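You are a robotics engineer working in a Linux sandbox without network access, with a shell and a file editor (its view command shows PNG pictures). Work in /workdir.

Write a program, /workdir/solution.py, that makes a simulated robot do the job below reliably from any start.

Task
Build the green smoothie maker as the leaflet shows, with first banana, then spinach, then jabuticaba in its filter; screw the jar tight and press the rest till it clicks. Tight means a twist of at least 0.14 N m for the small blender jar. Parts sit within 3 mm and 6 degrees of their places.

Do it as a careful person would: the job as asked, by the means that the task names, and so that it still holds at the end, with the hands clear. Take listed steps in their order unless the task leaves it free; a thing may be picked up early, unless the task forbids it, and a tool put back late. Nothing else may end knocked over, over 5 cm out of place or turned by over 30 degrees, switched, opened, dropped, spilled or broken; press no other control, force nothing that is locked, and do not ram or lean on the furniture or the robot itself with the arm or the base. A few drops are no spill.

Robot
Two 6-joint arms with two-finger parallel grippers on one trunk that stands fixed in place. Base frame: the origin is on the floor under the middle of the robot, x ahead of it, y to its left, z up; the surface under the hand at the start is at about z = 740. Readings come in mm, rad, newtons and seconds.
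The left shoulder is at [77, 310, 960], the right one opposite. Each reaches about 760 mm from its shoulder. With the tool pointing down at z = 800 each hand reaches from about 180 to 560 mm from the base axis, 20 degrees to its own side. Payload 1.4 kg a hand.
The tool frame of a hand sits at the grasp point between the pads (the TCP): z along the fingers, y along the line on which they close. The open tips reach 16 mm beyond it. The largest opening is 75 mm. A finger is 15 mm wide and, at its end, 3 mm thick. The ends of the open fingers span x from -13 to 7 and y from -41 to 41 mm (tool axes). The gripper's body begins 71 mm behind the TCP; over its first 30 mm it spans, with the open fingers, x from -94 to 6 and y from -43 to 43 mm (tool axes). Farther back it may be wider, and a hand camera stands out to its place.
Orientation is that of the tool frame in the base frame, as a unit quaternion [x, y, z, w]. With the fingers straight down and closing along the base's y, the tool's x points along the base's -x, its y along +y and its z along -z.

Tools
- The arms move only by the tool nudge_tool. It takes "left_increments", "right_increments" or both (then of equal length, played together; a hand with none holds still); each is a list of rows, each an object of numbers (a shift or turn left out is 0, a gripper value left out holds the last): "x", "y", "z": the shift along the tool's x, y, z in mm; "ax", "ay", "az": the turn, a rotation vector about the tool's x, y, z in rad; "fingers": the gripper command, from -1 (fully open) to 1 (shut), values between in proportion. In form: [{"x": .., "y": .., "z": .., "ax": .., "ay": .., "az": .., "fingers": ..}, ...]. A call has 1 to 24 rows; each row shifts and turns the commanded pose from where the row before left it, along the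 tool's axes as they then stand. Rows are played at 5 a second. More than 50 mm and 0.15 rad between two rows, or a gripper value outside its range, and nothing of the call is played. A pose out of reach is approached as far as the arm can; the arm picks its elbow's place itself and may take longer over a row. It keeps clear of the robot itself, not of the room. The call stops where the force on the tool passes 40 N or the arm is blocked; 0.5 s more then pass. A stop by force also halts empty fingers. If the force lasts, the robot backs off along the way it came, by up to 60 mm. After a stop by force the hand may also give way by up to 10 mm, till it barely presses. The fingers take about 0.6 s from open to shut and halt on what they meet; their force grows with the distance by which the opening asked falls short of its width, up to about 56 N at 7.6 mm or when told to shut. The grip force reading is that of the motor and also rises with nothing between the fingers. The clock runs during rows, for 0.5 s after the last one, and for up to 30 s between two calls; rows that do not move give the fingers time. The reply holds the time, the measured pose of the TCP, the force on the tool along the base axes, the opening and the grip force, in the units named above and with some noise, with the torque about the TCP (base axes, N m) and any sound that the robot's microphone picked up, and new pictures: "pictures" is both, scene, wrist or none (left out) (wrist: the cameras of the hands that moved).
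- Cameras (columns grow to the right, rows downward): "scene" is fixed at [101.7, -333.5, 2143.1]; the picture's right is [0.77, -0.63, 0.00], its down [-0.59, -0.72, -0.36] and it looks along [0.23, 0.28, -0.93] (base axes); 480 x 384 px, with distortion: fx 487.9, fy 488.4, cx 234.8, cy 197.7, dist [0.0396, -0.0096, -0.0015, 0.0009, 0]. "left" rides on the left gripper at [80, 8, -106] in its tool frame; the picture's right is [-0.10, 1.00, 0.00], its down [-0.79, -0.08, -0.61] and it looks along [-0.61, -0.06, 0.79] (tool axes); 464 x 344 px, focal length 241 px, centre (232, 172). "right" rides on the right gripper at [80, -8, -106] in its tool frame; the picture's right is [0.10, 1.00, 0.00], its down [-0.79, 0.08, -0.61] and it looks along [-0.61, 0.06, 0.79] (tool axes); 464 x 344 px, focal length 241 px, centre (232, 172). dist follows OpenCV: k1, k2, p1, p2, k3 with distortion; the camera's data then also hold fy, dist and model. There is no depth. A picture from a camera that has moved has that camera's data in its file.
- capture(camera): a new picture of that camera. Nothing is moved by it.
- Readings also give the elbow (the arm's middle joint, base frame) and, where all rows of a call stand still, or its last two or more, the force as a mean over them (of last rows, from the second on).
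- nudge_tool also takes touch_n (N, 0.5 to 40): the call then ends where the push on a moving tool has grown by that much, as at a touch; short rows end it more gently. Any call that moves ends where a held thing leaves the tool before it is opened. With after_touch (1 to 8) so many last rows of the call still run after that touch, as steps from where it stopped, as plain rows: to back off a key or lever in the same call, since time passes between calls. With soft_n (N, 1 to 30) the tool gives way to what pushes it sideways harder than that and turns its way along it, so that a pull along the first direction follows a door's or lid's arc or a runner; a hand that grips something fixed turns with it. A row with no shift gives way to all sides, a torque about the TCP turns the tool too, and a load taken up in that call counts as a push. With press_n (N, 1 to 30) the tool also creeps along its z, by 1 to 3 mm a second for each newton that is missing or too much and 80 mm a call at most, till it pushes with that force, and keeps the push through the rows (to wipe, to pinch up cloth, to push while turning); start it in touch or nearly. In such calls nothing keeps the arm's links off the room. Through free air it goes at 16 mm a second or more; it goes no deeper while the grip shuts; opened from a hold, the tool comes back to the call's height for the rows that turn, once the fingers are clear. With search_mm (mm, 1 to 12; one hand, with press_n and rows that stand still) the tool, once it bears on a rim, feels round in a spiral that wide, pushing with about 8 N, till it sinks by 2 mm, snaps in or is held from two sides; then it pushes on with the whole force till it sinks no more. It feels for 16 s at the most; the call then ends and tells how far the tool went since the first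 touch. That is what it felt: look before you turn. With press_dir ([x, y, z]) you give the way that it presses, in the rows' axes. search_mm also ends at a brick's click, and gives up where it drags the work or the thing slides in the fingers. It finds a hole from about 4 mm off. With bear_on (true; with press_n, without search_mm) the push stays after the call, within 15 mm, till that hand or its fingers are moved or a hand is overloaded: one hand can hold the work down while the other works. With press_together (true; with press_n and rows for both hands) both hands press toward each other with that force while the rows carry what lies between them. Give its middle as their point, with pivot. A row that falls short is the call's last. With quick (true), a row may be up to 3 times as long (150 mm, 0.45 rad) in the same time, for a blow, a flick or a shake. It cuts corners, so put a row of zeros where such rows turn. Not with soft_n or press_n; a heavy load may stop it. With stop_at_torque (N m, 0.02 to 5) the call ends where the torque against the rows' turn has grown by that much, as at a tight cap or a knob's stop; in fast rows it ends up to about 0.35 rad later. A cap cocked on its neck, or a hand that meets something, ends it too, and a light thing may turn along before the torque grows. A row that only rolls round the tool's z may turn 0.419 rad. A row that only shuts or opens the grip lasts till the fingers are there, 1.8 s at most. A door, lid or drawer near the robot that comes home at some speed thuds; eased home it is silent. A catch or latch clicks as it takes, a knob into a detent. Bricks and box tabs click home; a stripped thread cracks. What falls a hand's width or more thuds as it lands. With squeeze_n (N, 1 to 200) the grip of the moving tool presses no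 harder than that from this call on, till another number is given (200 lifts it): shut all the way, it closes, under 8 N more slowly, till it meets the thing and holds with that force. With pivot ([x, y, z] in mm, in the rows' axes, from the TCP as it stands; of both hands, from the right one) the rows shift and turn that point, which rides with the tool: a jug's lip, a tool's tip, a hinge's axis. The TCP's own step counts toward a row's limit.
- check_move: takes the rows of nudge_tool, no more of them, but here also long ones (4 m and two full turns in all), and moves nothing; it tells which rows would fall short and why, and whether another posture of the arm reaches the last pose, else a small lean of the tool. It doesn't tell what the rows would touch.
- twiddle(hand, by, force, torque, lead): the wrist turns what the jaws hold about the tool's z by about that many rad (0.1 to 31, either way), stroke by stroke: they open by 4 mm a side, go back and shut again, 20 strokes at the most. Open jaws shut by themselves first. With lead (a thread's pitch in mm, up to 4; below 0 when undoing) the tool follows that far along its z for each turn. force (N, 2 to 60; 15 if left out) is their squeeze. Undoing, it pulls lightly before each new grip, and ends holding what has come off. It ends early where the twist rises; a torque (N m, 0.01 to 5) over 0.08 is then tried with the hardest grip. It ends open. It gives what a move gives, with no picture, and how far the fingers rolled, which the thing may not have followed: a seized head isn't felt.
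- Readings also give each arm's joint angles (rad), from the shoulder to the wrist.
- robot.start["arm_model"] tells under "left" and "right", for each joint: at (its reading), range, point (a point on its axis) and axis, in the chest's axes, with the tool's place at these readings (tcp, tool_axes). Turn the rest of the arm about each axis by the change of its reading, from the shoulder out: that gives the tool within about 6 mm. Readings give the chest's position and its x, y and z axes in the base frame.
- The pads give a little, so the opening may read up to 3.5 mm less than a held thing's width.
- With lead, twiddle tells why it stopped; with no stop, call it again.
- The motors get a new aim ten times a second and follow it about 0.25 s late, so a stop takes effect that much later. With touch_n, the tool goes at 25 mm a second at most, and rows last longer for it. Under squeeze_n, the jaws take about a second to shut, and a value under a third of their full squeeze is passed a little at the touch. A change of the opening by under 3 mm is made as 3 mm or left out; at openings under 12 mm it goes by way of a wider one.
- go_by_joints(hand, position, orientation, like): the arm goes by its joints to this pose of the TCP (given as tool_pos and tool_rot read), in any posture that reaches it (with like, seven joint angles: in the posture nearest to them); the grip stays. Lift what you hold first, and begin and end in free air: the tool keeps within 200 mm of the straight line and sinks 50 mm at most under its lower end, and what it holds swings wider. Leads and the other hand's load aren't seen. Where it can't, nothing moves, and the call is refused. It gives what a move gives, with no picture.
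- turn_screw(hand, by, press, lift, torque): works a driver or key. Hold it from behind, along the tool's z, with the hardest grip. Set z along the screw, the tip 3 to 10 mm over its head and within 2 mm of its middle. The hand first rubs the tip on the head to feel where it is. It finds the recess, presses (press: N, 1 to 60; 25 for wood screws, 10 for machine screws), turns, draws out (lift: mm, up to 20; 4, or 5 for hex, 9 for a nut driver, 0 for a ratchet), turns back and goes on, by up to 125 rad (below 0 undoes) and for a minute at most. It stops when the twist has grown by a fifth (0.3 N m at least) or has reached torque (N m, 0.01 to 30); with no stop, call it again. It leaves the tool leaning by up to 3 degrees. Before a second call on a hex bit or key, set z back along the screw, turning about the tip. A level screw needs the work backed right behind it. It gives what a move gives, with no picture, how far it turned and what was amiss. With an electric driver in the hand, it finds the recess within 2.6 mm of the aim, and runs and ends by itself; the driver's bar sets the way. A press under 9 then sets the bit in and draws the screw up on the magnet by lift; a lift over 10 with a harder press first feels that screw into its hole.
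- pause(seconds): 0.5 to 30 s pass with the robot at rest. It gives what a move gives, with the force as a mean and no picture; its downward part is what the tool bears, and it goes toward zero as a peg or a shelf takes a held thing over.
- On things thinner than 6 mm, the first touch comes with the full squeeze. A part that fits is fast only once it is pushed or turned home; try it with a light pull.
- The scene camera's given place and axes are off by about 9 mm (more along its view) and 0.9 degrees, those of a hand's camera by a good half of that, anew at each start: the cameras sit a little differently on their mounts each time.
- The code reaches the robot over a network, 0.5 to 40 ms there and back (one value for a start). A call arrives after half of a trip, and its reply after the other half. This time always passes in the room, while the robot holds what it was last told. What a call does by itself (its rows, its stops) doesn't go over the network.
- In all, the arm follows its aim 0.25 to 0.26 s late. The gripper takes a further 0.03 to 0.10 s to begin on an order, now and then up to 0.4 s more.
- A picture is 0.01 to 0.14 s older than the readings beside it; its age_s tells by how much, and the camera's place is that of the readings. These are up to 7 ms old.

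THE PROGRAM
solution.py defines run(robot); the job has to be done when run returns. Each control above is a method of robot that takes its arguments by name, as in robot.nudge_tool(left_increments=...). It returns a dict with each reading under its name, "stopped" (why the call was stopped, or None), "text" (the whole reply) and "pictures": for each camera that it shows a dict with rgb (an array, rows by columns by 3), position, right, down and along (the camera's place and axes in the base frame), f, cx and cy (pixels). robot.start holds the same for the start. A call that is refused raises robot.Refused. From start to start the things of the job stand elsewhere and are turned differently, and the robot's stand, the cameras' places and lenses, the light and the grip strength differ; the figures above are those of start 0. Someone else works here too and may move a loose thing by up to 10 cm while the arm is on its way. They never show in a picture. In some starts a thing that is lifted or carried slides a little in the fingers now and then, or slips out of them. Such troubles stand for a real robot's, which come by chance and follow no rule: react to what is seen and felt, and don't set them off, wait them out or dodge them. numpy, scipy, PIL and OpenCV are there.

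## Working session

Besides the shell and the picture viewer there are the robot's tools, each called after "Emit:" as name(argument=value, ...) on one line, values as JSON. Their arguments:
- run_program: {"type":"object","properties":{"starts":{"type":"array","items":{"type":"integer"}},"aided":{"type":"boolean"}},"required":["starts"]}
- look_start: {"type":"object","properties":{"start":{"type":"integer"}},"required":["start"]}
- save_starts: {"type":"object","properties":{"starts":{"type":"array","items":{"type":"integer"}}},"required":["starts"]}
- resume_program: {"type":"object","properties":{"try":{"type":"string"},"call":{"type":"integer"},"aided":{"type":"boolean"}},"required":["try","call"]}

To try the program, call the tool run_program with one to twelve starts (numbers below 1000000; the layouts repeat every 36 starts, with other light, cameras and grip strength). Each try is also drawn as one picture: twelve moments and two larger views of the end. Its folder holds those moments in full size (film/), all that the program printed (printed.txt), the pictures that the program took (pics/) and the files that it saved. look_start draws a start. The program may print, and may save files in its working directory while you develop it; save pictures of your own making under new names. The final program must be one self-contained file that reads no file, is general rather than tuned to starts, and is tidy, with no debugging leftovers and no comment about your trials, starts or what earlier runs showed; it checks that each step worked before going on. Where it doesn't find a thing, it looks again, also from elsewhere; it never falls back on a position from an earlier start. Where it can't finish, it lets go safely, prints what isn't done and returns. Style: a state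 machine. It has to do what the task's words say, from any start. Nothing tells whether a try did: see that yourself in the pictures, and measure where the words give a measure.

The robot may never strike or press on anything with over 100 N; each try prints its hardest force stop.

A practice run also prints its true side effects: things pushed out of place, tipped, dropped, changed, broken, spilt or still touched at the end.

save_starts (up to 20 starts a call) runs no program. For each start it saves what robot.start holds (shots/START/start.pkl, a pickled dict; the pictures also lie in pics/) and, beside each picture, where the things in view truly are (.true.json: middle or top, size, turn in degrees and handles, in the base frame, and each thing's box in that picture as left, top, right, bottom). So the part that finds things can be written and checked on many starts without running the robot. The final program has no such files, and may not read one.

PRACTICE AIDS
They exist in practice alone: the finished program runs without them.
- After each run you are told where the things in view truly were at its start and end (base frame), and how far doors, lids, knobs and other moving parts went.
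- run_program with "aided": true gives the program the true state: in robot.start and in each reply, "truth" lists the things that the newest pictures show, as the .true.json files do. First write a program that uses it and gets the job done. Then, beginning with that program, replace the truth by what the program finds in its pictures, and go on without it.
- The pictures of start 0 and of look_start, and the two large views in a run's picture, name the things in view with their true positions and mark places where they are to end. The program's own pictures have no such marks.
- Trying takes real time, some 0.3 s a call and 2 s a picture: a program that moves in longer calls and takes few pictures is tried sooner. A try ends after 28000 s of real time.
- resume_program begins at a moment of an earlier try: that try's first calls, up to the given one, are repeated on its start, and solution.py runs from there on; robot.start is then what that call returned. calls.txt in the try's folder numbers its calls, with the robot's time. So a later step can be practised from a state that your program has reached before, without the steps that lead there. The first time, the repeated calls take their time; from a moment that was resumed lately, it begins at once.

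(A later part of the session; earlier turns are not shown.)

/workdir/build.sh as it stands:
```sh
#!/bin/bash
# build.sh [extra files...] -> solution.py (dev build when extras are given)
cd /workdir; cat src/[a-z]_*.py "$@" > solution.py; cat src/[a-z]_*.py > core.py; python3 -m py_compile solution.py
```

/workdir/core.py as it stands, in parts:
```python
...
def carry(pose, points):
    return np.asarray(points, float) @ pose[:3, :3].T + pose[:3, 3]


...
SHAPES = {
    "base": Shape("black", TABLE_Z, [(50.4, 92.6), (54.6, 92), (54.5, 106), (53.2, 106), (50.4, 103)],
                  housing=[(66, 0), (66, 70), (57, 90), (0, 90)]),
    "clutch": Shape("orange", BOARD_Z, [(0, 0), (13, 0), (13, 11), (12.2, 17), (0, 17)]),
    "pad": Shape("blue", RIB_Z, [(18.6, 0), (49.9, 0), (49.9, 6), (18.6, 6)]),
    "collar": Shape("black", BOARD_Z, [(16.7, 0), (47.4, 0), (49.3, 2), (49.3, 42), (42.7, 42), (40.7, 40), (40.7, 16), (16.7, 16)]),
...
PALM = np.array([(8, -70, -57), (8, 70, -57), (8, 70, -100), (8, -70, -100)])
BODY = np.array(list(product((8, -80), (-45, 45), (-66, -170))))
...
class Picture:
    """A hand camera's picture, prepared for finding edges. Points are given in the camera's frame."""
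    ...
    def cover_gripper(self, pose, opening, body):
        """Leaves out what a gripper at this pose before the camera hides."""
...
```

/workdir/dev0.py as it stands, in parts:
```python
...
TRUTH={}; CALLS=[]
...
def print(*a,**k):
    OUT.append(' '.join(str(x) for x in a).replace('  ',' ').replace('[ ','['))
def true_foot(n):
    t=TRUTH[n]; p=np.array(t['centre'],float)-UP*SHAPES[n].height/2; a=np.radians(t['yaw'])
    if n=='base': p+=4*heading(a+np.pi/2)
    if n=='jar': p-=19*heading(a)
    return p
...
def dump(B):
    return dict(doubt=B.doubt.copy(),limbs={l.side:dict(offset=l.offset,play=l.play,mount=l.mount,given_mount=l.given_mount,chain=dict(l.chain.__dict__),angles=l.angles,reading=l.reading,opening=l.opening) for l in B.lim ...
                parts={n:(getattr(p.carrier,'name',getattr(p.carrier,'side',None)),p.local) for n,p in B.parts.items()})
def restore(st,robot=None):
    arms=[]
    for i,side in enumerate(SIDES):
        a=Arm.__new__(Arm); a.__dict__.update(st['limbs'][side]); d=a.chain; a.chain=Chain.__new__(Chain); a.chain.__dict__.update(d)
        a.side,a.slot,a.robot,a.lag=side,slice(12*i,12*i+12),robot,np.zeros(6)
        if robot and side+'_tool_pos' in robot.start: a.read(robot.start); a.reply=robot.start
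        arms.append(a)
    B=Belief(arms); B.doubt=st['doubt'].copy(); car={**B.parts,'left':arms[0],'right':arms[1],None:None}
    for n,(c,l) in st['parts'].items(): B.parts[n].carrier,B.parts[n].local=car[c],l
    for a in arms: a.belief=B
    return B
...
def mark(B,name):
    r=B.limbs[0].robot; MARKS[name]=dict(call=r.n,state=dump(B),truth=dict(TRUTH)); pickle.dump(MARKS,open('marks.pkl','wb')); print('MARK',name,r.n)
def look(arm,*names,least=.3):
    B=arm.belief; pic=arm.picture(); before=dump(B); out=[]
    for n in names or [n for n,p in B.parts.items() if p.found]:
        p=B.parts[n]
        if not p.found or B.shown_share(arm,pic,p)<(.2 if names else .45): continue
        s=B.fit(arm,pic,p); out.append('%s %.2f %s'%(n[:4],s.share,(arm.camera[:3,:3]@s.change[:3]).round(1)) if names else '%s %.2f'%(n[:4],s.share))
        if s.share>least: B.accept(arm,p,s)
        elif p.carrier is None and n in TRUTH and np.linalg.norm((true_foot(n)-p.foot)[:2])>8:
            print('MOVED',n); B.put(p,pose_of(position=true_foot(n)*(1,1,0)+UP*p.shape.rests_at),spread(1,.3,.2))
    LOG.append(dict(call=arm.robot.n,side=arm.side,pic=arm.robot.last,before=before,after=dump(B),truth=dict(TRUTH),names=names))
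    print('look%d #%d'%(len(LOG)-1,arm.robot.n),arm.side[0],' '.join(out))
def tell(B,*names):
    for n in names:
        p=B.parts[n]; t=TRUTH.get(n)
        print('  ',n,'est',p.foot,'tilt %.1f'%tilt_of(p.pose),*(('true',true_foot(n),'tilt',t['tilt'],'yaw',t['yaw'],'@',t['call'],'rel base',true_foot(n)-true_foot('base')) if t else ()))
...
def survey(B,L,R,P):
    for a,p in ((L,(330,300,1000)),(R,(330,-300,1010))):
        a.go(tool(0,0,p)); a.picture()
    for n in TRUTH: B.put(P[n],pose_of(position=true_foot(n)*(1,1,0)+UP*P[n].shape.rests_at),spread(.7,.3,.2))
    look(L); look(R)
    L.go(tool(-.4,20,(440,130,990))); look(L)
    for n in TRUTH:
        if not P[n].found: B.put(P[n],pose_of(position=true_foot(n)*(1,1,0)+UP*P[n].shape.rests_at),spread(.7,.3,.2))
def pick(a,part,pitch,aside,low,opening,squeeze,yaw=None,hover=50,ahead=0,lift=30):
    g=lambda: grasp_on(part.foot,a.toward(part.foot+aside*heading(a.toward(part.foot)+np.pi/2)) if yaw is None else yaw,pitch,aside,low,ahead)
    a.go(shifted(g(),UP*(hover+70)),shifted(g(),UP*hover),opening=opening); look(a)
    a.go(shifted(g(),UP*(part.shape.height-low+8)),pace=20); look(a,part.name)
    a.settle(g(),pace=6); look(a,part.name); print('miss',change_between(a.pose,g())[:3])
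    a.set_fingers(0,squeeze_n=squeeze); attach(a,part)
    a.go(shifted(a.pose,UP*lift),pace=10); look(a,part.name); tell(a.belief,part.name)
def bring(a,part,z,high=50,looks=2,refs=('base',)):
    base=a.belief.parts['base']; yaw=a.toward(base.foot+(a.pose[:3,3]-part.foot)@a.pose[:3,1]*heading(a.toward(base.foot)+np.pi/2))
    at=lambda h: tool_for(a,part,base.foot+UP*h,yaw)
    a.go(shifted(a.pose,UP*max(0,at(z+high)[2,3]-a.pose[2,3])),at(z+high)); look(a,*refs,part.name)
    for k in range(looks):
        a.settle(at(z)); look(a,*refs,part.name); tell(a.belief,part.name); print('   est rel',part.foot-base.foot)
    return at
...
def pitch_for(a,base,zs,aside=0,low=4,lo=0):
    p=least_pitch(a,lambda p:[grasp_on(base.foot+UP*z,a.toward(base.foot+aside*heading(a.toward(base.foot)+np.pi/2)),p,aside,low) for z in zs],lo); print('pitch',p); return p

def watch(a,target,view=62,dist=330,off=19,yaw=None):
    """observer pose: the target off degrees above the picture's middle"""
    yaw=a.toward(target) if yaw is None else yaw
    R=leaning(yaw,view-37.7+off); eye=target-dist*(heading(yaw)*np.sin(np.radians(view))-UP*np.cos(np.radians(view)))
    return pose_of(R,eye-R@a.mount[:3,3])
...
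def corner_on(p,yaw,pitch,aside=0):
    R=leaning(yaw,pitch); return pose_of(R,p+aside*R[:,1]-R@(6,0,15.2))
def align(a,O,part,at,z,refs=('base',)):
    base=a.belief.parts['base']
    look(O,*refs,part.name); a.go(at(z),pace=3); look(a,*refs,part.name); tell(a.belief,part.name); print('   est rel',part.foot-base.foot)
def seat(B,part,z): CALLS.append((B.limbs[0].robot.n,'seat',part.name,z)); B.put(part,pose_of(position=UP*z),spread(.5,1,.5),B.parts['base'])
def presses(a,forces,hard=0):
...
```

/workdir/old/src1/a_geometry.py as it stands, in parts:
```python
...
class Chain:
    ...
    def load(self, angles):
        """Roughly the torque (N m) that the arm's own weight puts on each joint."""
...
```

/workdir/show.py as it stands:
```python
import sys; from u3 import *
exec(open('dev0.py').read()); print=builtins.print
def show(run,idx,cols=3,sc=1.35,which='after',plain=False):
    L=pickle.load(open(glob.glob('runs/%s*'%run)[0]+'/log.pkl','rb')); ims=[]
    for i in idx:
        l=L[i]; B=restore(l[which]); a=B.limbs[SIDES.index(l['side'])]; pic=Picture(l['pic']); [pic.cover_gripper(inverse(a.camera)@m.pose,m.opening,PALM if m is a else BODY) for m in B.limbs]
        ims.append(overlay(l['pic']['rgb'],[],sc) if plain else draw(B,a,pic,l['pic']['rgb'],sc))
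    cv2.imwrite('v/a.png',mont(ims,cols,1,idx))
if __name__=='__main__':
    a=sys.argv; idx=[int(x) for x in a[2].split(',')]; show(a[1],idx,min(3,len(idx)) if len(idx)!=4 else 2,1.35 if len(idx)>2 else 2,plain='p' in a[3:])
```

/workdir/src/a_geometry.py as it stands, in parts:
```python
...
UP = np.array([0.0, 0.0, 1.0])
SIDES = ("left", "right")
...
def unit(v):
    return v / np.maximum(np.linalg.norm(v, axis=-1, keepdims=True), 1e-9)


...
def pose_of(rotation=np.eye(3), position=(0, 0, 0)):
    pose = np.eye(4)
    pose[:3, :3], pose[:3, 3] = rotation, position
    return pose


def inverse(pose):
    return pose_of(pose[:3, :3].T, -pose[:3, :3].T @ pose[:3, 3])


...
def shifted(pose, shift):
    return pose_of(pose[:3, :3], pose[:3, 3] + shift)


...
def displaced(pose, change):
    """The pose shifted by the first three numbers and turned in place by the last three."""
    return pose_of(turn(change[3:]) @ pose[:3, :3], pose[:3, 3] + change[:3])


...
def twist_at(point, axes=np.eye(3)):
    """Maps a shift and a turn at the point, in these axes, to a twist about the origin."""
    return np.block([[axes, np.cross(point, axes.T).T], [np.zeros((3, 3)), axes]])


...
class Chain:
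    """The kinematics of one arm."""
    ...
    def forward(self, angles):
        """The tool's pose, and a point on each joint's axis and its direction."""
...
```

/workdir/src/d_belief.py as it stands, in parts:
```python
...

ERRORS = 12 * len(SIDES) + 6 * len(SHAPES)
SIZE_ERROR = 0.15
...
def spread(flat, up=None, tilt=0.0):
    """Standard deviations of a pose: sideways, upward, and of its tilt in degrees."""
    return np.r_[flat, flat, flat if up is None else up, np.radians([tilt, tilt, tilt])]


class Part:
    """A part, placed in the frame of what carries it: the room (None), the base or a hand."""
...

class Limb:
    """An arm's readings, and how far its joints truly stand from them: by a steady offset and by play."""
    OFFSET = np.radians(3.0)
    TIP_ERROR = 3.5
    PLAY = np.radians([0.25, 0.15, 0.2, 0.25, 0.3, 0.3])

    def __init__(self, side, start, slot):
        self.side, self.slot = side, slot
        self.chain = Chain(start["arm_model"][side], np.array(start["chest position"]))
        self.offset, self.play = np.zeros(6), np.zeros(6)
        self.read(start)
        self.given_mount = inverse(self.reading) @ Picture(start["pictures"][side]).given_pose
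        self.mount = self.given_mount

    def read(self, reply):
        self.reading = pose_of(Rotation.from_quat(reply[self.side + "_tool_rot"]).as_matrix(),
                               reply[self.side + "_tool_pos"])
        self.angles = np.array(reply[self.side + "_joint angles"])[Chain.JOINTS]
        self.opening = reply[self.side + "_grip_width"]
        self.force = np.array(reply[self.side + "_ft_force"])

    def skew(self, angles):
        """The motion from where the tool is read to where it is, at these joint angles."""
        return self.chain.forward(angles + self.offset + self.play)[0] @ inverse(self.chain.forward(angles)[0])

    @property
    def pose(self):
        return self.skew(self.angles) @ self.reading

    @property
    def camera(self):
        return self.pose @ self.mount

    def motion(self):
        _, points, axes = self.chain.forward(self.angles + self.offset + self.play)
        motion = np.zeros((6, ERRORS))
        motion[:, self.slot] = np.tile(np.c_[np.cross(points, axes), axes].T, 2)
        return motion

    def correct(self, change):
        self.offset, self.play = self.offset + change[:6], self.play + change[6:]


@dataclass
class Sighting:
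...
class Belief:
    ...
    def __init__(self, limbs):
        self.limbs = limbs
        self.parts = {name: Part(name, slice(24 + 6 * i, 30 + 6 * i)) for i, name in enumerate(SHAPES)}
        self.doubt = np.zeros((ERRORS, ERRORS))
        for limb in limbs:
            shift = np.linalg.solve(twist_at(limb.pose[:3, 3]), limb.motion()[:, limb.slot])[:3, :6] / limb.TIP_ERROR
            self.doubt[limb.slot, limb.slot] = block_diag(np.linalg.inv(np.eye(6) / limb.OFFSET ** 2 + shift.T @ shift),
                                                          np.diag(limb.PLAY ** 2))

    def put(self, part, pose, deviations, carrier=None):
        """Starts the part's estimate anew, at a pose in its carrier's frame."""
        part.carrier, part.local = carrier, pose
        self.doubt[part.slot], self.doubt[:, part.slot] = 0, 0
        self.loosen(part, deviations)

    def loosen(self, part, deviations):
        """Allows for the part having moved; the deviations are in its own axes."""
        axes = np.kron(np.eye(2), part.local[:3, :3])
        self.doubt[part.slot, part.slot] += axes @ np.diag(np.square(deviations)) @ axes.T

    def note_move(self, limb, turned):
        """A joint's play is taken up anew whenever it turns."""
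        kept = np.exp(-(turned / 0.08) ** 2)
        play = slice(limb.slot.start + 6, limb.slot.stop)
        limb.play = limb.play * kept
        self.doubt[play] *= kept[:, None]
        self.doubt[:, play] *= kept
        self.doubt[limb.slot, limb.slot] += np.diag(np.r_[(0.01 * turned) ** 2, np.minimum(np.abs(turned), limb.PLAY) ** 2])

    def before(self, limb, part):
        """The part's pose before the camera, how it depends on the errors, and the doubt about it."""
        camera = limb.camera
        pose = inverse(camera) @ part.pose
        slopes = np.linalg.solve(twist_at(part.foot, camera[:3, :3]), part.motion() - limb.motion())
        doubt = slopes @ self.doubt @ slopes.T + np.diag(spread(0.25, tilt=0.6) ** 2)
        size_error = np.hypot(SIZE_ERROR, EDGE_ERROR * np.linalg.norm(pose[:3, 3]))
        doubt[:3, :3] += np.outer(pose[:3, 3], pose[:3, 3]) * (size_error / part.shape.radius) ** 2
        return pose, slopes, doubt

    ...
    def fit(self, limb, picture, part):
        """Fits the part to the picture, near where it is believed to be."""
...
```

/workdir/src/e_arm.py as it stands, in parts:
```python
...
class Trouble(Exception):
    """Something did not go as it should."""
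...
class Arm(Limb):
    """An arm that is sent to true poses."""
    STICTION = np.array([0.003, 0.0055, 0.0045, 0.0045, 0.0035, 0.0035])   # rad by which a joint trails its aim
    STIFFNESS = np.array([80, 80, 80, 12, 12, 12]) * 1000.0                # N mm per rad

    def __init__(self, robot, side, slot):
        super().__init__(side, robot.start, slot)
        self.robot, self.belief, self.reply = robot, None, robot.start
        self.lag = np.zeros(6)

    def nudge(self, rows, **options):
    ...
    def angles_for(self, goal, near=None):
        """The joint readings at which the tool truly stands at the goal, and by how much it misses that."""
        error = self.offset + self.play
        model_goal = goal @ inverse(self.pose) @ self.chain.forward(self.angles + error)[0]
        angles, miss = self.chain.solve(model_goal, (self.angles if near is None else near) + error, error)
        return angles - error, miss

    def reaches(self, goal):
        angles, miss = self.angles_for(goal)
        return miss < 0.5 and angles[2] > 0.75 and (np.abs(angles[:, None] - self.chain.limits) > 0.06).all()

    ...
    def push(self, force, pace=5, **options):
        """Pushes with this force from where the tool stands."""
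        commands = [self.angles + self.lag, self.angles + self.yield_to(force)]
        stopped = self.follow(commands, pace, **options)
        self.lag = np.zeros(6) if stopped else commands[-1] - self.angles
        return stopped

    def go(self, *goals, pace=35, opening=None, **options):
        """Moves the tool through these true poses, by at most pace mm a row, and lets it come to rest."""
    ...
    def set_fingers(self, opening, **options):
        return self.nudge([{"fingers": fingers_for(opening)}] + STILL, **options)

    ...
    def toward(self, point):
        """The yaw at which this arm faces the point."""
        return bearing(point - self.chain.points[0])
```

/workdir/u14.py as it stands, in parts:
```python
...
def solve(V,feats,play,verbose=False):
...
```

```bash
cd /workdir
python3 - <<'E'
p='src/d_belief.py'; s=open(p).read()
a=s.index('class Limb:'); b=s.index('@dataclass')
s=s[:a]+'''class Limb:
    """An arm's readings and their errors: each joint's offset, slope and play, and the tool's seat on the wrist."""
    OFFSET = np.radians(3.0)
    TIP_ERROR = 4.0
    SLOPE = np.array([0.03, 0.01, 0.01, 0.01, 0.01, 0.01])
    PLAY = np.radians([0.05, 0.04, 0.04, 0.08, 0.06, 0.06])
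    BACKLASH = np.array([0.0019, 0, 0, 0, 0, 0])

    def __init__(self, side, start, slot):
        self.side, self.slot = side, slot
        self.chain = Chain(start["arm_model"][side], np.array(start["chest position"]))
        self.offset, self.slope, self.play, self.seat = np.zeros((4, 6))
        self.angles = self.chain.home
        self.read(start)
        self.given_mount = inverse(self.reading) @ Picture(start["pictures"][side]).given_pose
        self.mount = self.given_mount

    def read(self, reply):
        self.reading = pose_of(Rotation.from_quat(reply[self.side + "_tool_rot"]).as_matrix(),
                               reply[self.side + "_tool_pos"])
        self.motors = np.array(reply[self.side + "_joint angles"])[Chain.JOINTS]
        self.angles = np.clip(self.angles, self.motors - self.BACKLASH, self.motors + self.BACKLASH)
        self.opening = reply[self.side + "_grip_width"]
        self.force = np.array(reply[self.side + "_ft_force"])

    def error(self, angles):
        return self.offset + self.play + self.slope * (angles - self.chain.home)

    @property
    def pose(self):
        truly, read = (self.chain.forward(a)[0] for a in (self.angles + self.error(self.angles), self.motors))
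        return truly @ inverse(read) @ self.reading @ displaced(np.eye(4), self.seat)

    @property
    def camera(self):
        return self.pose @ self.mount

    def motion(self):
        pose, points, axes = self.chain.forward(self.angles + self.error(self.angles))
        joints = np.c_[np.cross(points, axes), axes].T
        motion = np.zeros((6, ERRORS))
        motion[:, self.slot] = np.c_[joints, joints * (self.angles - self.chain.home), joints,
                                     twist_at(pose[:3, 3], pose[:3, :3])]
        return motion

    def correct(self, change):
        self.offset, self.slope, self.play, self.seat = change.reshape(4, 6) + [self.offset, self.slope, self.play, self.seat]

    def first_doubt(self):
        """The joints' offsets are large, but together they leave the tool's position about right."""
        shift = np.linalg.solve(twist_at(self.pose[:3, 3]), self.motion()[:, self.slot])[:3, :6] / self.TIP_ERROR
        return block_diag(np.linalg.inv(np.eye(6) / self.OFFSET ** 2 + shift.T @ shift),
                          np.diag(np.r_[self.SLOPE, self.PLAY, spread(1.2, tilt=0.3)] ** 2))


'''+s[b:]
s=s.replace("ERRORS = 12 * len(SIDES) + 6 * len(SHAPES)","LIMB_ERRORS = 24\nERRORS = LIMB_ERRORS * len(SIDES) + 6 * len(SHAPES)")
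a=s.index("        self.parts = {name: Part(name, slice(24"); b=s.index("    def put(self")
s=s[:a]+'''        first = LIMB_ERRORS * len(limbs)
        self.parts = {name: Part(name, slice(first + 6 * i, first + 6 * i + 6)) for i, name in enumerate(SHAPES)}
        self.doubt = block_diag(*(limb.first_doubt() for limb in limbs), np.zeros((ERRORS - first, ERRORS - first)))

'''+s[b:]
a=s.index("        kept = np.exp(-(turned"); b=s.index("    def before(self")
s=s[:a]+'''        kept = np.exp(-np.abs(turned) / 0.01)
        offset, play = (np.arange(6) + limb.slot.start + k for k in (0, 12))
        limb.play = limb.play * kept
        self.doubt[play] *= kept[:, None]
        self.doubt[:, play] *= kept
        self.doubt[play, play] += (1 - kept ** 2) * limb.PLAY ** 2
        self.doubt[offset, offset] += (0.003 * turned) ** 2

'''+s[b:]
open(p,'w').write(s)
p='src/e_arm.py'; s=open(p).read()
a=s.index("        error = self.offset + self.play"); b=s.index("    def reaches")
s=s[:a]+'''        near = self.angles if near is None else near
        model_goal = goal @ inverse(self.pose) @ self.chain.forward(self.angles + self.error(self.angles))[0]
        angles, miss = self.chain.solve(model_goal, near + self.error(near), self.error(near))
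        return angles - self.error(angles - self.error(near)), miss

'''+s[b:]
s=s.replace("np.array([0.003, 0.0055","np.array([0.0049, 0.0055")
s=s.replace("self.lag = np.zeros(6) if stopped else","self.lag = self.motors - self.angles if stopped else")
open(p,'w').write(s)
p='dev0.py'; s=open(p).read()
s=s.replace("dict(offset=l.offset,play=l.play,","dict(offset=l.offset,play=l.play,slope=l.slope,seat=l.seat,motors=l.motors,lag=l.lag,")
s=s.replace("a.side,a.slot,a.robot,a.lag=side,slice(12*i,12*i+12),robot,np.zeros(6)","a.side,a.slot,a.robot=side,slice(24*i,24*i+24),robot")
s=s.replace("slice(12*i,12*i+12)","slice(24*i,24*i+24)")
s=s.replace("def look(arm,*names,least=.3)","def look(arm,*names,least=.4)")
s=s.replace("""        s=B.fit(arm,pic,p); out""","""        s=B.fit(arm,pic,p); kept=B.doubt.copy(); B.loosen(p,spread(3,tilt=3 if p.carrier else .3)); w=B.fit(arm,pic,p)
        if w.share>max(s.share+.1,least): s=w; out.append('WIDE')
        else: B.doubt=kept
        out""")
open(p,'w').write(s)
E
cat > x3.py <<'E'
def experiment(B,L,R,P):
    base=P['base']; c=P['clutch']; pad=P['pad']; col=P['collar']; imp=P['impeller']; gas=P['gasket']
    survey(B,L,R,P); mark(B,'surveyed')
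    R.go(watch(R,base.foot+UP*115),opening=6); look(R)
    pick(L,c,pitch_for(L,base,(85,165)),0,4,45,40); at=bring(L,c,112,looks=1); align(L,R,c,at,106)
    L.go(at(96),pace=3); presses(L,(18,)); L.set_fingers(40); seat(B,c,92.5); L.go(shifted(L.pose,UP*50)); look(L,'base','clutch'); tell(B,'clutch','base'); mark(B,'clutch done')
    pick(L,pad,pitch_for(L,base,(85,150),-34.2),-34.2,0,48,30); at=bring(L,pad,114,looks=1,high=40); align(L,R,pad,at,108)
    L.go(at(105),pace=3); L.set_fingers(L.opening+6); L.go(shifted(L.pose,UP*30),pace=8); seat(B,pad,92); look(L,'base','pad'); tell(B,'pad'); mark(B,'pad done')
    pitch=pitch_for(L,base,(120,185),-45)
    pick(L,col,pitch,-45,27,30,50); mark(B,'collar held')
    at=bring(L,col,114,looks=1,high=40); align(L,R,col,at,109); mark(B,'collar over')
    L.go(at(99),pace=3); look(R,'base','collar'); tell(B,'collar'); print(L.force)
    L.set_fingers(26); L.go(shifted(L.pose,UP*40),pace=10); seat(B,col,100); look(L,'base','collar'); tell(B,'collar','base'); mark(B,'collar in')
    yaw=L.toward(base.foot); g=lambda low: corner_on(base.foot+UP*(116+low),yaw,pitch)
    L.go(g(45),opening=46); look(L,'base','collar'); L.go(g(6),pace=8); L.go(g(-1),pace=3); presses(L,(8,14,20,23)); L.go(g(55),pace=10); look(L,'base','collar'); tell(B,'collar','pad'); mark(B,'collar done')
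E
./build.sh dev0.py x3.py
```

```text
(no output)
```

Emit:
run_program(starts=[1], aided=true)

```text
start 1: the program ran to its end; ended at 168 s after 114 calls; force stops 0; side effects: none; picture: runs/020_start1/film.png
truly, at the start (base frame, mm): green motor base middle [545.0, 54.0, 793.0], turned -78.0 degrees; jar pad middle [462.0, 385.0, 758.0], turned -91.0 degrees; impeller plate middle [353.0, 362.0, 759.0], turned -91.0 degrees; gasket middle [459.0, 250.0, 757.0], turned -91.0 degrees; filter tube middle [456.0, -384.0, 817.0], turned -93.0 degrees; banana chunk middle [341.0, -208.0, 768.0], turned -93.0 degrees; frozen spinach ball middle [336.0, -293.0, 764.0], turned -93.0 degrees; frozen jabuticaba middle [331.0, -378.0, 763.0], turned -93.0 degrees; drive clutch middle [344.0, 227.0, 756.0], turned -91.0 degrees; jar collar middle [570.0, 384.0, 769.0], turned -91.0 degrees; small blender jar middle [543.0, -263.0, 823.0], turned -93.0 degrees; black jar lid middle [567.0, 249.0, 761.0], turned -91.0 degrees; filler cap middle [551.0, -390.0, 762.0], turned -93.0 degrees; beige fruit board middle [441.0, -298.0, 746.0], turned -93.0 degrees; grey draining board middle [460.0, 315.0, 747.0], turned -91.0 degrees
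truly, at the end (base frame, mm): green motor base middle [545.0, 54.0, 793.0], turned -78.0 degrees; jar pad middle [549.0, 54.0, 835.0], turned -127.0 degrees; impeller plate middle [353.0, 362.0, 759.0], turned -91.0 degrees; gasket middle [459.0, 250.0, 757.0], turned -91.0 degrees; filter tube middle [456.0, -384.0, 817.0], turned -93.0 degrees; banana chunk middle [341.0, -208.0, 768.0], turned -93.0 degrees; drive clutch middle [548.0, 54.0, 842.0], turned -102.0 degrees; jar collar middle [549.0, 54.0, 861.0], turned -128.0 degrees; small blender jar middle [543.0, -263.0, 823.0], turned -93.0 degrees; black jar lid middle [567.0, 249.0, 761.0], turned -91.0 degrees; filler cap middle [551.0, -390.0, 762.0], turned -93.0 degrees; blender leaflet middle [798.0, 250.0, 873.0], turned -96.0 degrees; grey draining board middle [460.0, 315.0, 747.0], turned -91.0 degrees; beige fruit board middle [441.0, -298.0, 746.0], turned -93.0 degrees
```

```bash
cd /workdir; cut -c1-200 runs/020_start1/log.txt
```

```text
look0 #7 l clut 0.69 WIDE pad 0.76 impe 0.73 gask 0.70 lid 0.74
look1 #8 r base 0.79 jar 0.31 filt 0.77 bana 0.48 spin 0.85 jabu 0.93
look2 #11 l base 0.80 jar 0.37 lid 0.79
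MARK surveyed 11
look3 #14 r WIDE base 0.81 clut 0.61 pad 0.73 impe 0.62 gask 0.66 lid 0.79
pitch 26
look4 #17 l clut 0.67 pad 0.70 coll 0.88 impe 0.45 gask 0.67
look5 #20 l clut 0.58 [-0.5 -0.5 -1.2]
look6 #25 l clut 0.65 [-0.2 -0.5 -2.3]
miss [-1.4 0.7 -0.8]
  #26 t33 l {'squeeze_n': 40} f [0.2 -0.2 -0.6] tq [-0.01, 0.01, 0.04] w 23.5 gf 34.7 p [340.9 219. 779.3] | 
look7 #29 l clut 0.64 [2.8 -1.9 -1.4]
  clutch est [342.1 226.9 777.8] tilt 1.9 true [343. 226. 776.5] tilt 0 yaw -92.0 @ 29 rel base [-205.9 171.2  36.5]
look8 #32 l base 0.76 [0.1 2.2 -3.4] clut 0.62 [1.9 -1.3 -1.4]
look9 #36 l base 0.64 [-0.4 1.8 -0.4] clut 0.76 [0.8 -0.7 -0.7]
  clutch est [550.5 55. 849.8] tilt 0.2 true [550.  51. 851.5] tilt 1 yaw -104.0 @ 36 rel base [1.1 -3.8 111.5]
  est rel [0.  -1.1 111.7]
look10 #37 r base 0.82 [-1.1 -1.2 1.4] clut 0.00 [-5.1 -6.1 4.3]
look11 #39 l base 0.64 [-0.1 1. -0. ] WIDE clut 0.68 [-0.7 0.4 0.9]
  clutch est [549.8 55.5 845.2] tilt 1.8 true [549.  52. 846.5] tilt 2 yaw -104.0 @ 39 rel base [0.1 -2.8 106.5]
  est rel [-0.8 -0.6 107.1]
push 18 [0.4, -0.15, 18.2] z 854.4
look12 #48 l base 0.74 [-0.1 0.6 0.1] clut 0.18 [-2.3 0.5 4.7]
  clutch est [550.4 56.9 830.5] tilt 0.4 true [554.  48. 838.5] tilt 43 yaw -112.0 @ 48 rel base [5.1 -6.8 98.5]
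  base est [550.7 56.2 738. ] tilt 0.4 true [548.9 54.8 740. ] tilt 0 yaw -78.0 @ 48 rel base [0. 0. 0.]
MARK clutch done 48
pitch 24
look13 #51 l pad 0.67 coll 0.77 WIDE gask 0.72 lid 0.64
look14 #54 l pad 0.64 [0.8 1.4 -2.7]
look15 #57 l pad 0.65 [0.5 0.7 -1.4]
miss [-0.5 -0.3 -0.3]
  #58 t83 l {'squeeze_n': 30} f [0.6 0.4 -0.1] tq [-0.01, -0.02, 0.0] w 29.7 gf 27.5 p [465.2 353.2 781. ] | 
look16 #60 l pad 0.74 [5.7 -0.2 -2.4]
  pad est [462.8 386. 780.2] tilt 0.9 true [461. 384. 782.] tilt 1 yaw -93.0 @ 60 rel base [-87.9 329.2 42. ]
look17 #63 l base 0.43 [1.7 -1.7 -0.7] pad 0.68 [2. -0.7 -1.5]
look18 #66 l base 0.45 [-1.2 0.9 1.2] pad 0.72 [0.8 -0.4 -0.6]
  pad est [548.3 53.7 853.7] tilt 0.3 true [548. 52. 855.] tilt 3 yaw -132.0 @ 66 rel base [-0.9 -2.8 115. ]
  est rel [0.3 -1.1 113.2]
look19 #67 r base 0.47 [0.9 0.4 -0.8] pad 0.68 [1.9 0.2 -0.3]
look20 #69 l base 0.41 [-0.5 0.5 1. ] pad 0.69 [0.4 -0.2 -0.4]
  pad est [549.9 53.8 850.4] tilt 0.5 true [549. 53. 852.] tilt 2 yaw -132.0 @ 69 rel base [0.1 -1.8 112. ]
  est rel [1.9 -0.9 109.7]
look21 #73 l base 0.49 [-0.4 0.6 0.4] WIDE pad 0.66 [1. -0.2 5.9]
  pad est [549.  55.2 838.1] tilt 7.5 true [550. 53. 838.] tilt 7 yaw -127.0 @ 73 rel base [1.1 -1.8 98. ]
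MARK pad done 73
pitch 28
look22 #76 l coll 0.68 lid 0.63
look23 #78 l coll 0.63 [-0.8 0.8 -0.1]
look24 #81 l coll 0.70 [-0.7 0.7 -0.1]
miss [-0.7 0.9 -0.5]
  #82 t116 l {'squeeze_n': 50} f [3.7 -0.1 0.4] tq [-0.09, 0.07, 0.0] w 8.5 gf 43.3 p [572.4 338.9 802.8] | 
look25 #84 l coll 0.78 [0.4 -1.  1.5]
  collar est [565.8 383.7 773.4] tilt 0.6 true [567. 384. 772.] tilt 1 yaw -91.0 @ 84 rel base [18.1 329.2 32. ]
MARK collar held 84
look26 #87 l base 0.52 [1.3 -0.7 -0.7] coll 0.66 [-0.1 -0.1 0.2]
look27 #91 l base 0.34 [0.6 -0.2 -0.3] coll 0.46 [0.3 -0.3 -0.1]
  collar est [548.  54.3 853.8] tilt 0.3 true [549. 51. 852.] tilt 1 yaw -129.0 @ 91 rel base [0.1 -3.8 112. ]
  est rel [0.1 -0.4 113. ]
look28 #92 r base 0.48 [1.3 0.6 -1.4] coll 0.43 [1.8 -1.4 -2.8]
look29 #94 l base 0.44 [-0.2 -0.3 0.7] coll 0.47 [-0.3 -0.  0.4]
  collar est [549.3 54.4 851.1] tilt 0.5 true [550. 53. 850.] tilt 1 yaw -129.0 @ 94 rel base [1.1 -1.8 110. ]
  est rel [1.5 -0.1 109.9]
MARK collar over 94
look30 #96 r base 0.45 [0.9 0.4 -0.9] coll 0.46 [0.7 -0.7 0.1]
  collar est [550.3 53.7 848.6] tilt 1.1 true [550. 53. 848.] tilt 1 yaw -129.0 @ 96 rel base [1.1 -1.8 108. ]
[0.1 0.4 1.3]
look31 #100 l base 0.61 [-0.5 0.1 0.9] coll 0.54 [2. -0.9 1.1]
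  collar est [548.1 55.2 842.5] tilt 1.7 true [551. 54. 841.] tilt 4 yaw -129.0 @ 100 rel base [2.1 -0.8 101. ]
  base est [547.8 54.5 741.3] tilt 0.6 true [548.9 54.8 740. ] tilt 0 yaw -78.0 @ 100 rel base [0. 0. 0.]
MARK collar in 100
look32 #102 l base 0.57 [0.8 -0.7 -1.5] coll 0.55 [1.7 -0.4 -0. ]
push 8 [-2.99, 1.97, 6.94] z 872.8
push 14 [-2.67, 2.03, 12.93] z 869.4
push 20 [-0.85, 0.81, 20.11] z 865.8
push 23 [0.55, -0.13, 24.1] z 863.1
look33 #114 l base 0.34 [-0.9 0.2 2.6] coll 0.58 [-1.6 0. -1.5]
  collar est [548.3 55.2 842.3] tilt 2.0 true [549. 54. 840.] tilt 0 yaw -128.0 @ 114 rel base [0.1 -0.8 100. ]
  pad est [549.  54.9 838.6] tilt 7.4 true [549. 54. 832.] tilt 0 yaw -127.0 @ 114 rel base [0.1 -0.8 92. ]
MARK collar done 114
real s 225 cpu 11
```

```bash
cd /workdir; python3 - <<'E'
exec(open('/workdir/core.py').read()); exec(open('/workdir/dev0.py').read()); print=builtins.print
LL=pickle.load(open('runs/020_start1/log.pkl','rb'))
for i,n in ((5,'clutch'),(6,'clutch'),(7,'clutch'),(9,'clutch'),(14,'pad'),(15,'pad'),(16,'pad'),(18,'pad'),(24,'collar'),(25,'collar')):
    l=LL[i]; TRUTH.update(l['truth'])
    for w in ('before','after'):
        B=restore(l[w]); a=B.limbs[0]; p=B.parts[n]; print(i,w[:3],'hand',a.pose[:3,3],'read',a.reading[:3,3],'part',p.foot,'in hand',carry(inverse(a.pose),p.foot),'true',true_foot(n))
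E
python3 crop.py 020 6,7,9,10,11,12 clutch
```

```text
5 bef hand [340.  230.2 788.6] read [339.6 222.4 798.1] part [343.7 227.8 748. ] in hand [14.  -1.4 38.3] true [344.  227.  747.5]
5 aft hand [340.8 230.3 789.2] read [339.6 222.4 798.1] part [343.7 227.8 748. ] in hand [15.1 -1.8 38.5] true [344.  227.  747.5]
6 bef hand [340.6 227.9 768.2] read [340.  219.9 779. ] part [343.7 227.8 748. ] in hand [ 6.1  0.7 19.5] true [344.  227.  747.5]
6 aft hand [341.7 227.8 769.5] read [340.  219.9 779. ] part [343.7 227.7 747.9] in hand [ 7.8  0.4 20.2] true [344.  227.  747.5]
7 bef hand [340.9 227.  799.2] read [339.6 219.  807.1] part [341.8 227.9 777.5] in hand [ 8.9  1.2 19.8] true [343.  226.  776.5]
7 aft hand [340.9 227.  799.2] read [339.6 219.  807.1] part [342.1 226.9 777.8] in hand [ 8.3  0.4 19.8] true [343.  226.  776.5]
9 bef hand [548.8  57.3 871. ] read [546.1  40.2 885.1] part [550.3  56.1 849.4] in hand [ 8.1  0.4 20. ] true [550.   51.  851.5]
9 aft hand [549.   56.3 871.4] read [546.1  40.2 885.1] part [550.5  55.  849.8] in hand [ 8.1  0.3 20.1] true [550.   51.  851.5]
14 bef hand [462.7 352.1 784.7] read [464.6 352.7 795.2] part [461.3 386.4 754.9] in hand [ 9.5 34.2 28.4] true [462. 385. 755.]
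14 aft hand [463.2 351.4 785.9] read [464.6 352.7 795.2] part [461.5 386.6 754.6] in hand [10.3 35.1 29.8] true [462. 385. 755.]
15 bef hand [463.3 353.  770.8] read [465.2 353.4 780.7] part [461.5 386.6 754.6] in hand [ 4.3 33.6 15.8] true [462. 385. 755.]
15 aft hand [463.5 352.8 771.4] read [465.2 353.4 780.7] part [461.6 386.7 754.4] in hand [ 4.8 34.  16.5] true [462. 385. 755.]
16 bef hand [461.1 352.7 798.7] read [463.  352.9 807.3] part [459.  386.7 781.3] in hand [ 4.8 34.1 16.8] true [461. 384. 782.]
16 aft hand [461.1 352.7 798.7] read [463.  352.9 807.3] part [462.8 386.  780.2] in hand [ 1.9 32.9 19.4] true [461. 384. 782.]
18 bef hand [525.7  28.9 872.8] read [524.6  10.8 881.9] part [547.9  54.3 853.8] in hand [ 1.4 33.  20.2] true [548.  52. 855.]
18 aft hand [525.9  28.3 872.8] read [524.6  10.8 881.9] part [548.3  53.7 853.7] in hand [ 1.2 33.  20.5] true [548.  52. 855.]
24 bef hand [569.  338.5 791.7] read [572.1 339.5 802.3] part [569.2 384.1 747.7] in hand [17.3 45.4 40.5] true [570. 384. 748.]
24 aft hand [569.4 338.  791.9] read [572.1 339.5 802.3] part [569.1 384.1 747.7] in hand [17.8 46.  40.5] true [570. 384. 748.]
25 bef hand [566.5 338.7 817.1] read [569.6 340.1 827. ] part [565.2 384.6 772.1] in hand [18.4 46.2 40.7] true [567. 384. 772.]
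25 aft hand [566.5 338.7 817.1] read [569.6 340.1 827. ] part [565.8 383.7 773.4] in hand [17.3 45.3 39.9] true [567. 384. 772.]
```

View /workdir/v/a.png

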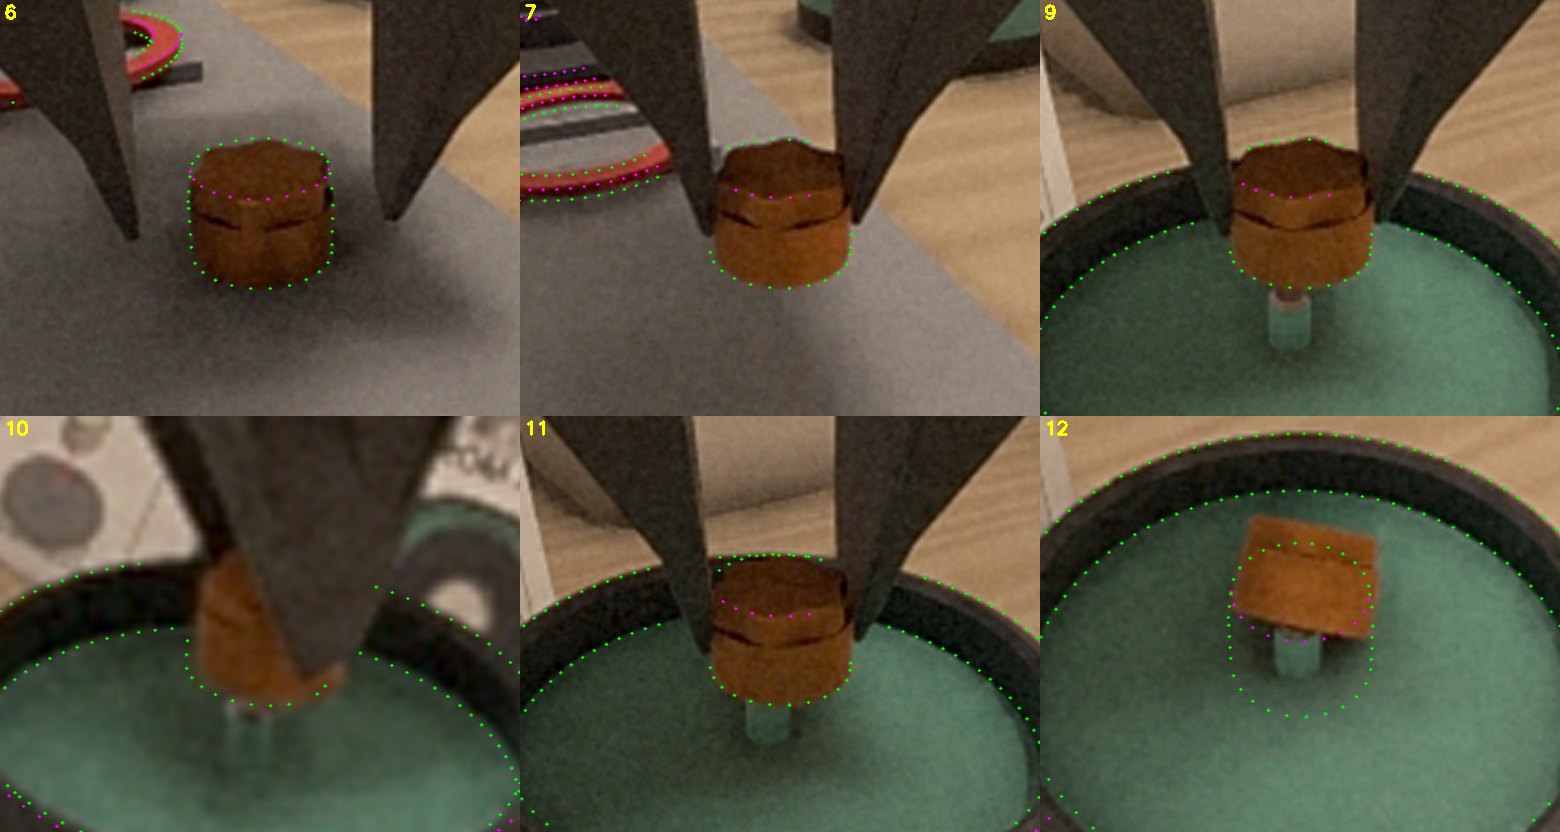

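```bash
cd /workdir; cat > u16.py <<'E'
from show import *
def load(l,w='after'):
    B=restore(l[w]); a=B.limbs[SIDES.index(l['side'])]; pic=Picture(l['pic']); [pic.cover_gripper(inverse(a.camera)@m.pose,m.opening,PALM if m is a else BODY) for m in B.limbs]; TRUTH.update(l['truth']); return B,a,pic
if __name__=='__main__':
  LL=pickle.load(open('runs/020_start1/log.pkl','rb'))
  for i,n in ((5,'clutch'),(6,'clutch'),(7,'clutch'),(9,'clutch'),(13,'pad'),(14,'pad'),(15,'pad'),(16,'pad'),(17,'pad'),(18,'pad'),(23,'collar'),(24,'collar'),(25,'collar')):
    for tilt in (.1,4):
        B,a,pic=load(LL[i]); p=B.parts[n]; B.loosen(p,spread(5,tilt=tilt)); s=B.fit(a,pic,p); pose,_,doubt=B.before(a,p); m=a.mount@displaced(pose,s.change)
        post=np.linalg.inv(np.linalg.inv(doubt)+s.information); ray=unit(pose[:3,3])
        print(i,n,tilt,'%.2f'%s.share,'in hand',m[:3,3],'belief',carry(inverse(a.pose),p.foot),'tilt',(a.pose@m)[:2,2]*57.3,'sd ray %.2f'%np.sqrt(ray@post[:3,:3]@ray))
E
python3 u16.py; python3 crop.py 020 14,15,16 pad
```

```text
5 clutch 0.1 0.57 in hand [14.8 -2.1 39.5] belief [15.1 -1.8 38.5] tilt [ 0.2 -0. ] sd ray 1.01
5 clutch 4 0.65 in hand [15.6 -2.  38.3] belief [15.1 -1.8 38.5] tilt [ 2.8 -0.8] sd ray 1.04
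6 clutch 0.1 0.64 in hand [ 7.2  0.1 21.7] belief [ 7.8  0.4 20.2] tilt [0.2 0.1] sd ray 0.88
6 clutch 4 0.66 in hand [ 7.6  0.1 21.3] belief [ 7.8  0.4 20.2] tilt [1.4 0.3] sd ray 0.95
7 clutch 0.1 0.67 in hand [ 6.1 -0.2 23.2] belief [ 8.3  0.4 19.8] tilt [ 0.2 -2. ] sd ray 1.32
7 clutch 4 0.66 in hand [ 5.9 -0.2 23.5] belief [ 8.3  0.4 19.8] tilt [-0.4 -2.5] sd ray 1.38
9 clutch 0.1 0.75 in hand [ 7.5  0.1 21.4] belief [ 8.1  0.3 20.1] tilt [0.3 0.2] sd ray 1.15
9 clutch 4 0.77 in hand [ 7.8  0.1 20.9] belief [ 8.1  0.3 20.1] tilt [1.5 0.4] sd ray 1.25
13 pad 0.1 0.65 in hand [22.6 38.9 67.8] belief [23.4 38.2 65.8] tilt [-0.5  0.3] sd ray 0.30
13 pad 4 0.65 in hand [22.6 38.9 67.8] belief [23.4 38.2 65.8] tilt [-0.5  0.4] sd ray 0.31
14 pad 0.1 0.65 in hand [ 9.6 35.6 31.4] belief [10.3 35.1 29.8] tilt [-0.3  0.3] sd ray 0.23
14 pad 4 0.64 in hand [ 9.6 35.6 31.5] belief [10.3 35.1 29.8] tilt [-0.3  0.3] sd ray 0.24
15 pad 0.1 0.66 in hand [ 4.3 34.3 17.4] belief [ 4.8 34.  16.5] tilt [-0.2  0.3] sd ray 0.21
15 pad 4 0.66 in hand [ 4.3 34.3 17.4] belief [ 4.8 34.  16.5] tilt [-0.3  0.3] sd ray 0.21
16 pad 0.1 0.77 in hand [ 0.4 33.2 21.5] belief [ 1.9 32.9 19.4] tilt [-1.1  0.2] sd ray 0.27
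16 pad 4 0.77 in hand [ 0.4 33.2 21.6] belief [ 1.9 32.9 19.4] tilt [-1.1  0.2] sd ray 0.27
17 pad 0.1 0.69 in hand [ 0.4 33.3 21.8] belief [ 1.4 33.  20.2] tilt [-0.6 -0.4] sd ray 0.26
17 pad 4 0.69 in hand [ 0.4 33.3 21.8] belief [ 1.4 33.  20.2] tilt [-0.6 -0.4] sd ray 0.27
18 pad 0.1 0.73 in hand [ 0.8 33.1 21.2] belief [ 1.2 33.  20.5] tilt [ 0.1 -0.4] sd ray 0.26
18 pad 4 0.73 in hand [ 0.8 33.1 21.2] belief [ 1.2 33.  20.5] tilt [ 0.1 -0.5] sd ray 0.26
23 collar 0.1 0.64 in hand [26.3 48.4 58.7] belief [26.1 48.2 58.8] tilt [-0.6  0.2] sd ray 0.17
23 collar 4 0.64 in hand [26.2 48.4 58.7] belief [26.1 48.2 58.8] tilt [-0.6  0.2] sd ray 0.17
24 collar 0.1 0.70 in hand [18.  46.2 40.3] belief [17.8 46.  40.5] tilt [-0.6  0.1] sd ray 0.15
24 collar 4 0.70 in hand [18.  46.2 40.3] belief [17.8 46.  40.5] tilt [-0.6  0.1] sd ray 0.15
25 collar 0.1 0.78 in hand [17.4 45.2 39.5] belief [17.3 45.3 39.9] tilt [ 0.5 -0.4] sd ray 0.15
25 collar 4 0.78 in hand [17.4 45.2 39.5] belief [17.3 45.3 39.9] tilt [ 0.5 -0.3] sd ray 0.15
```

View /workdir/v/a.png

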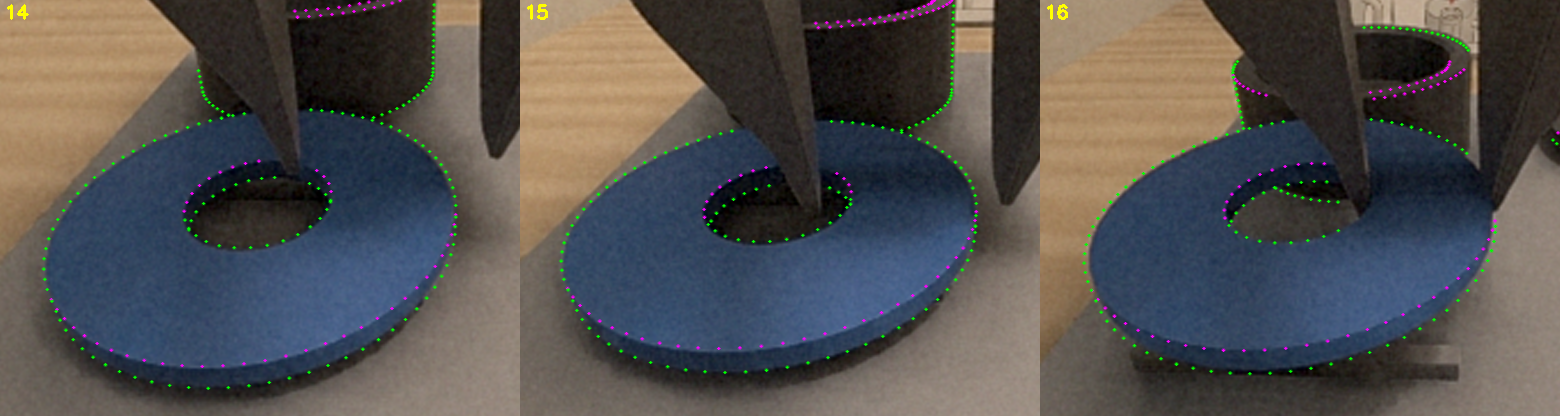

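```bash
cd /workdir; cat > u17.py <<'E'
from u16 import *
LL=pickle.load(open('runs/020_start1/log.pkl','rb'))
print([LL[i]['truth']['pad']['size'] for i in (15,16,17,18)])
for i in (15,16,17):
  for sc in (1,.98,.96,.94):
    B,a,pic=load(LL[i]); p=B.parts['pad']; B.loosen(p,spread(5,tilt=3)); y=p.pose[:3,:3].T@a.pose[:3,1]; y[2]=0; y=unit(y)
    S=np.eye(3)+(sc-1)*np.outer(y,y); old=p.shape.rims.copy(); p.shape.rims=old@S
    s=B.fit(a,pic,p); pose,_,doubt=B.before(a,p); m=a.mount@displaced(pose,s.change); p.shape.rims=old
    print(i,sc,'%.3f'%s.share,'in hand',m[:3,3],'tilt',(a.pose@m)[:2,2]*57.3)
E
python3 u17.py
```

```text
[[100.0, 100.0, 6.0], [100.0, 100.0, 6.0], [100.0, 100.0, 6.0], [100.0, 100.0, 6.0]]
15 1 0.655 in hand [ 4.3 34.3 17.4] tilt [-0.3  0.3]
15 0.98 0.630 in hand [ 5.3 33.9 15.6] tilt [0.4 0.3]
15 0.96 0.581 in hand [ 6.3 33.5 13.7] tilt [1.1 0.3]
15 0.94 0.351 in hand [ 4.8 34.  16.1] tilt [-0.2  0.3]
16 1 0.765 in hand [ 0.4 33.2 21.6] tilt [-1.1  0.2]
16 0.98 0.705 in hand [ 1.4 33.1 20. ] tilt [-0.7  0.2]
16 0.96 0.646 in hand [ 2.6 32.9 18.1] tilt [-0.1  0.4]
16 0.94 0.551 in hand [ 3.7 32.7 16.3] tilt [0.3 0.4]
17 1 0.685 in hand [ 0.4 33.3 21.8] tilt [-0.6 -0.4]
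17 0.98 0.595 in hand [ 1.4 33.1 20.1] tilt [-0.1 -0.7]
17 0.96 0.569 in hand [ 2.3 33.1 18.4] tilt [ 0.5 -0.7]
17 0.94 0.463 in hand [ 1.4 33.6 19.8] tilt [-0.2 -0.3]
```

```bash
cd /workdir; python3 - <<'E'
import pickle,cv2,numpy as np
L=pickle.load(open('/workdir/runs/020_start1/log.pkl','rb'))
f=lambda i,x,y,w,h,s: cv2.resize((255*(L[i]['pic']['rgb'][::-1,::-1][y:y+h,x:x+w]/255.)**.6).astype(np.uint8),None,fx=s,fy=s,interpolation=cv2.INTER_CUBIC)
cv2.imwrite('/workdir/v/a.png',np.vstack([np.hstack([f(15,90,140,220,130,4),f(16,90,140,220,130,4)]),np.hstack([f(17,90,140,220,130,4),f(19,180,215,110,65,8)])])[...,::-1])
C=pickle.load(open('/workdir/runs/020_start1/calls.pkl','rb'))
for n,name,kw,o in C:
    if 55<=n<=60 and name=='nudge_tool': print(n,o['left_tool_pos'],o['left_joint angles'],o['left_ft_force'],o['left_grip_width'])
E
```

```text
55 [463.2, 354.1, 779.3] [-0.136, 0.524, 0.0, 2.063, 0.063, 1.592, 0.099] [0.6, -0.1, 0.0] 47.6
56 [465.2, 353.4, 780.7] [-0.134, 0.522, 0.0, 2.059, 0.063, 1.588, 0.096] [0.7, 0.2, -0.5] 47.6
58 [465.2, 353.2, 781.0] [-0.134, 0.522, 0.0, 2.056, 0.066, 1.588, 0.096] [0.6, 0.4, -0.1] 29.7
59 [463.0, 352.9, 807.3] [-0.133, 0.452, 0.0, 2.032, 0.169, 1.588, 0.096] [0.1, 0.4, -1.5] 29.4
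```

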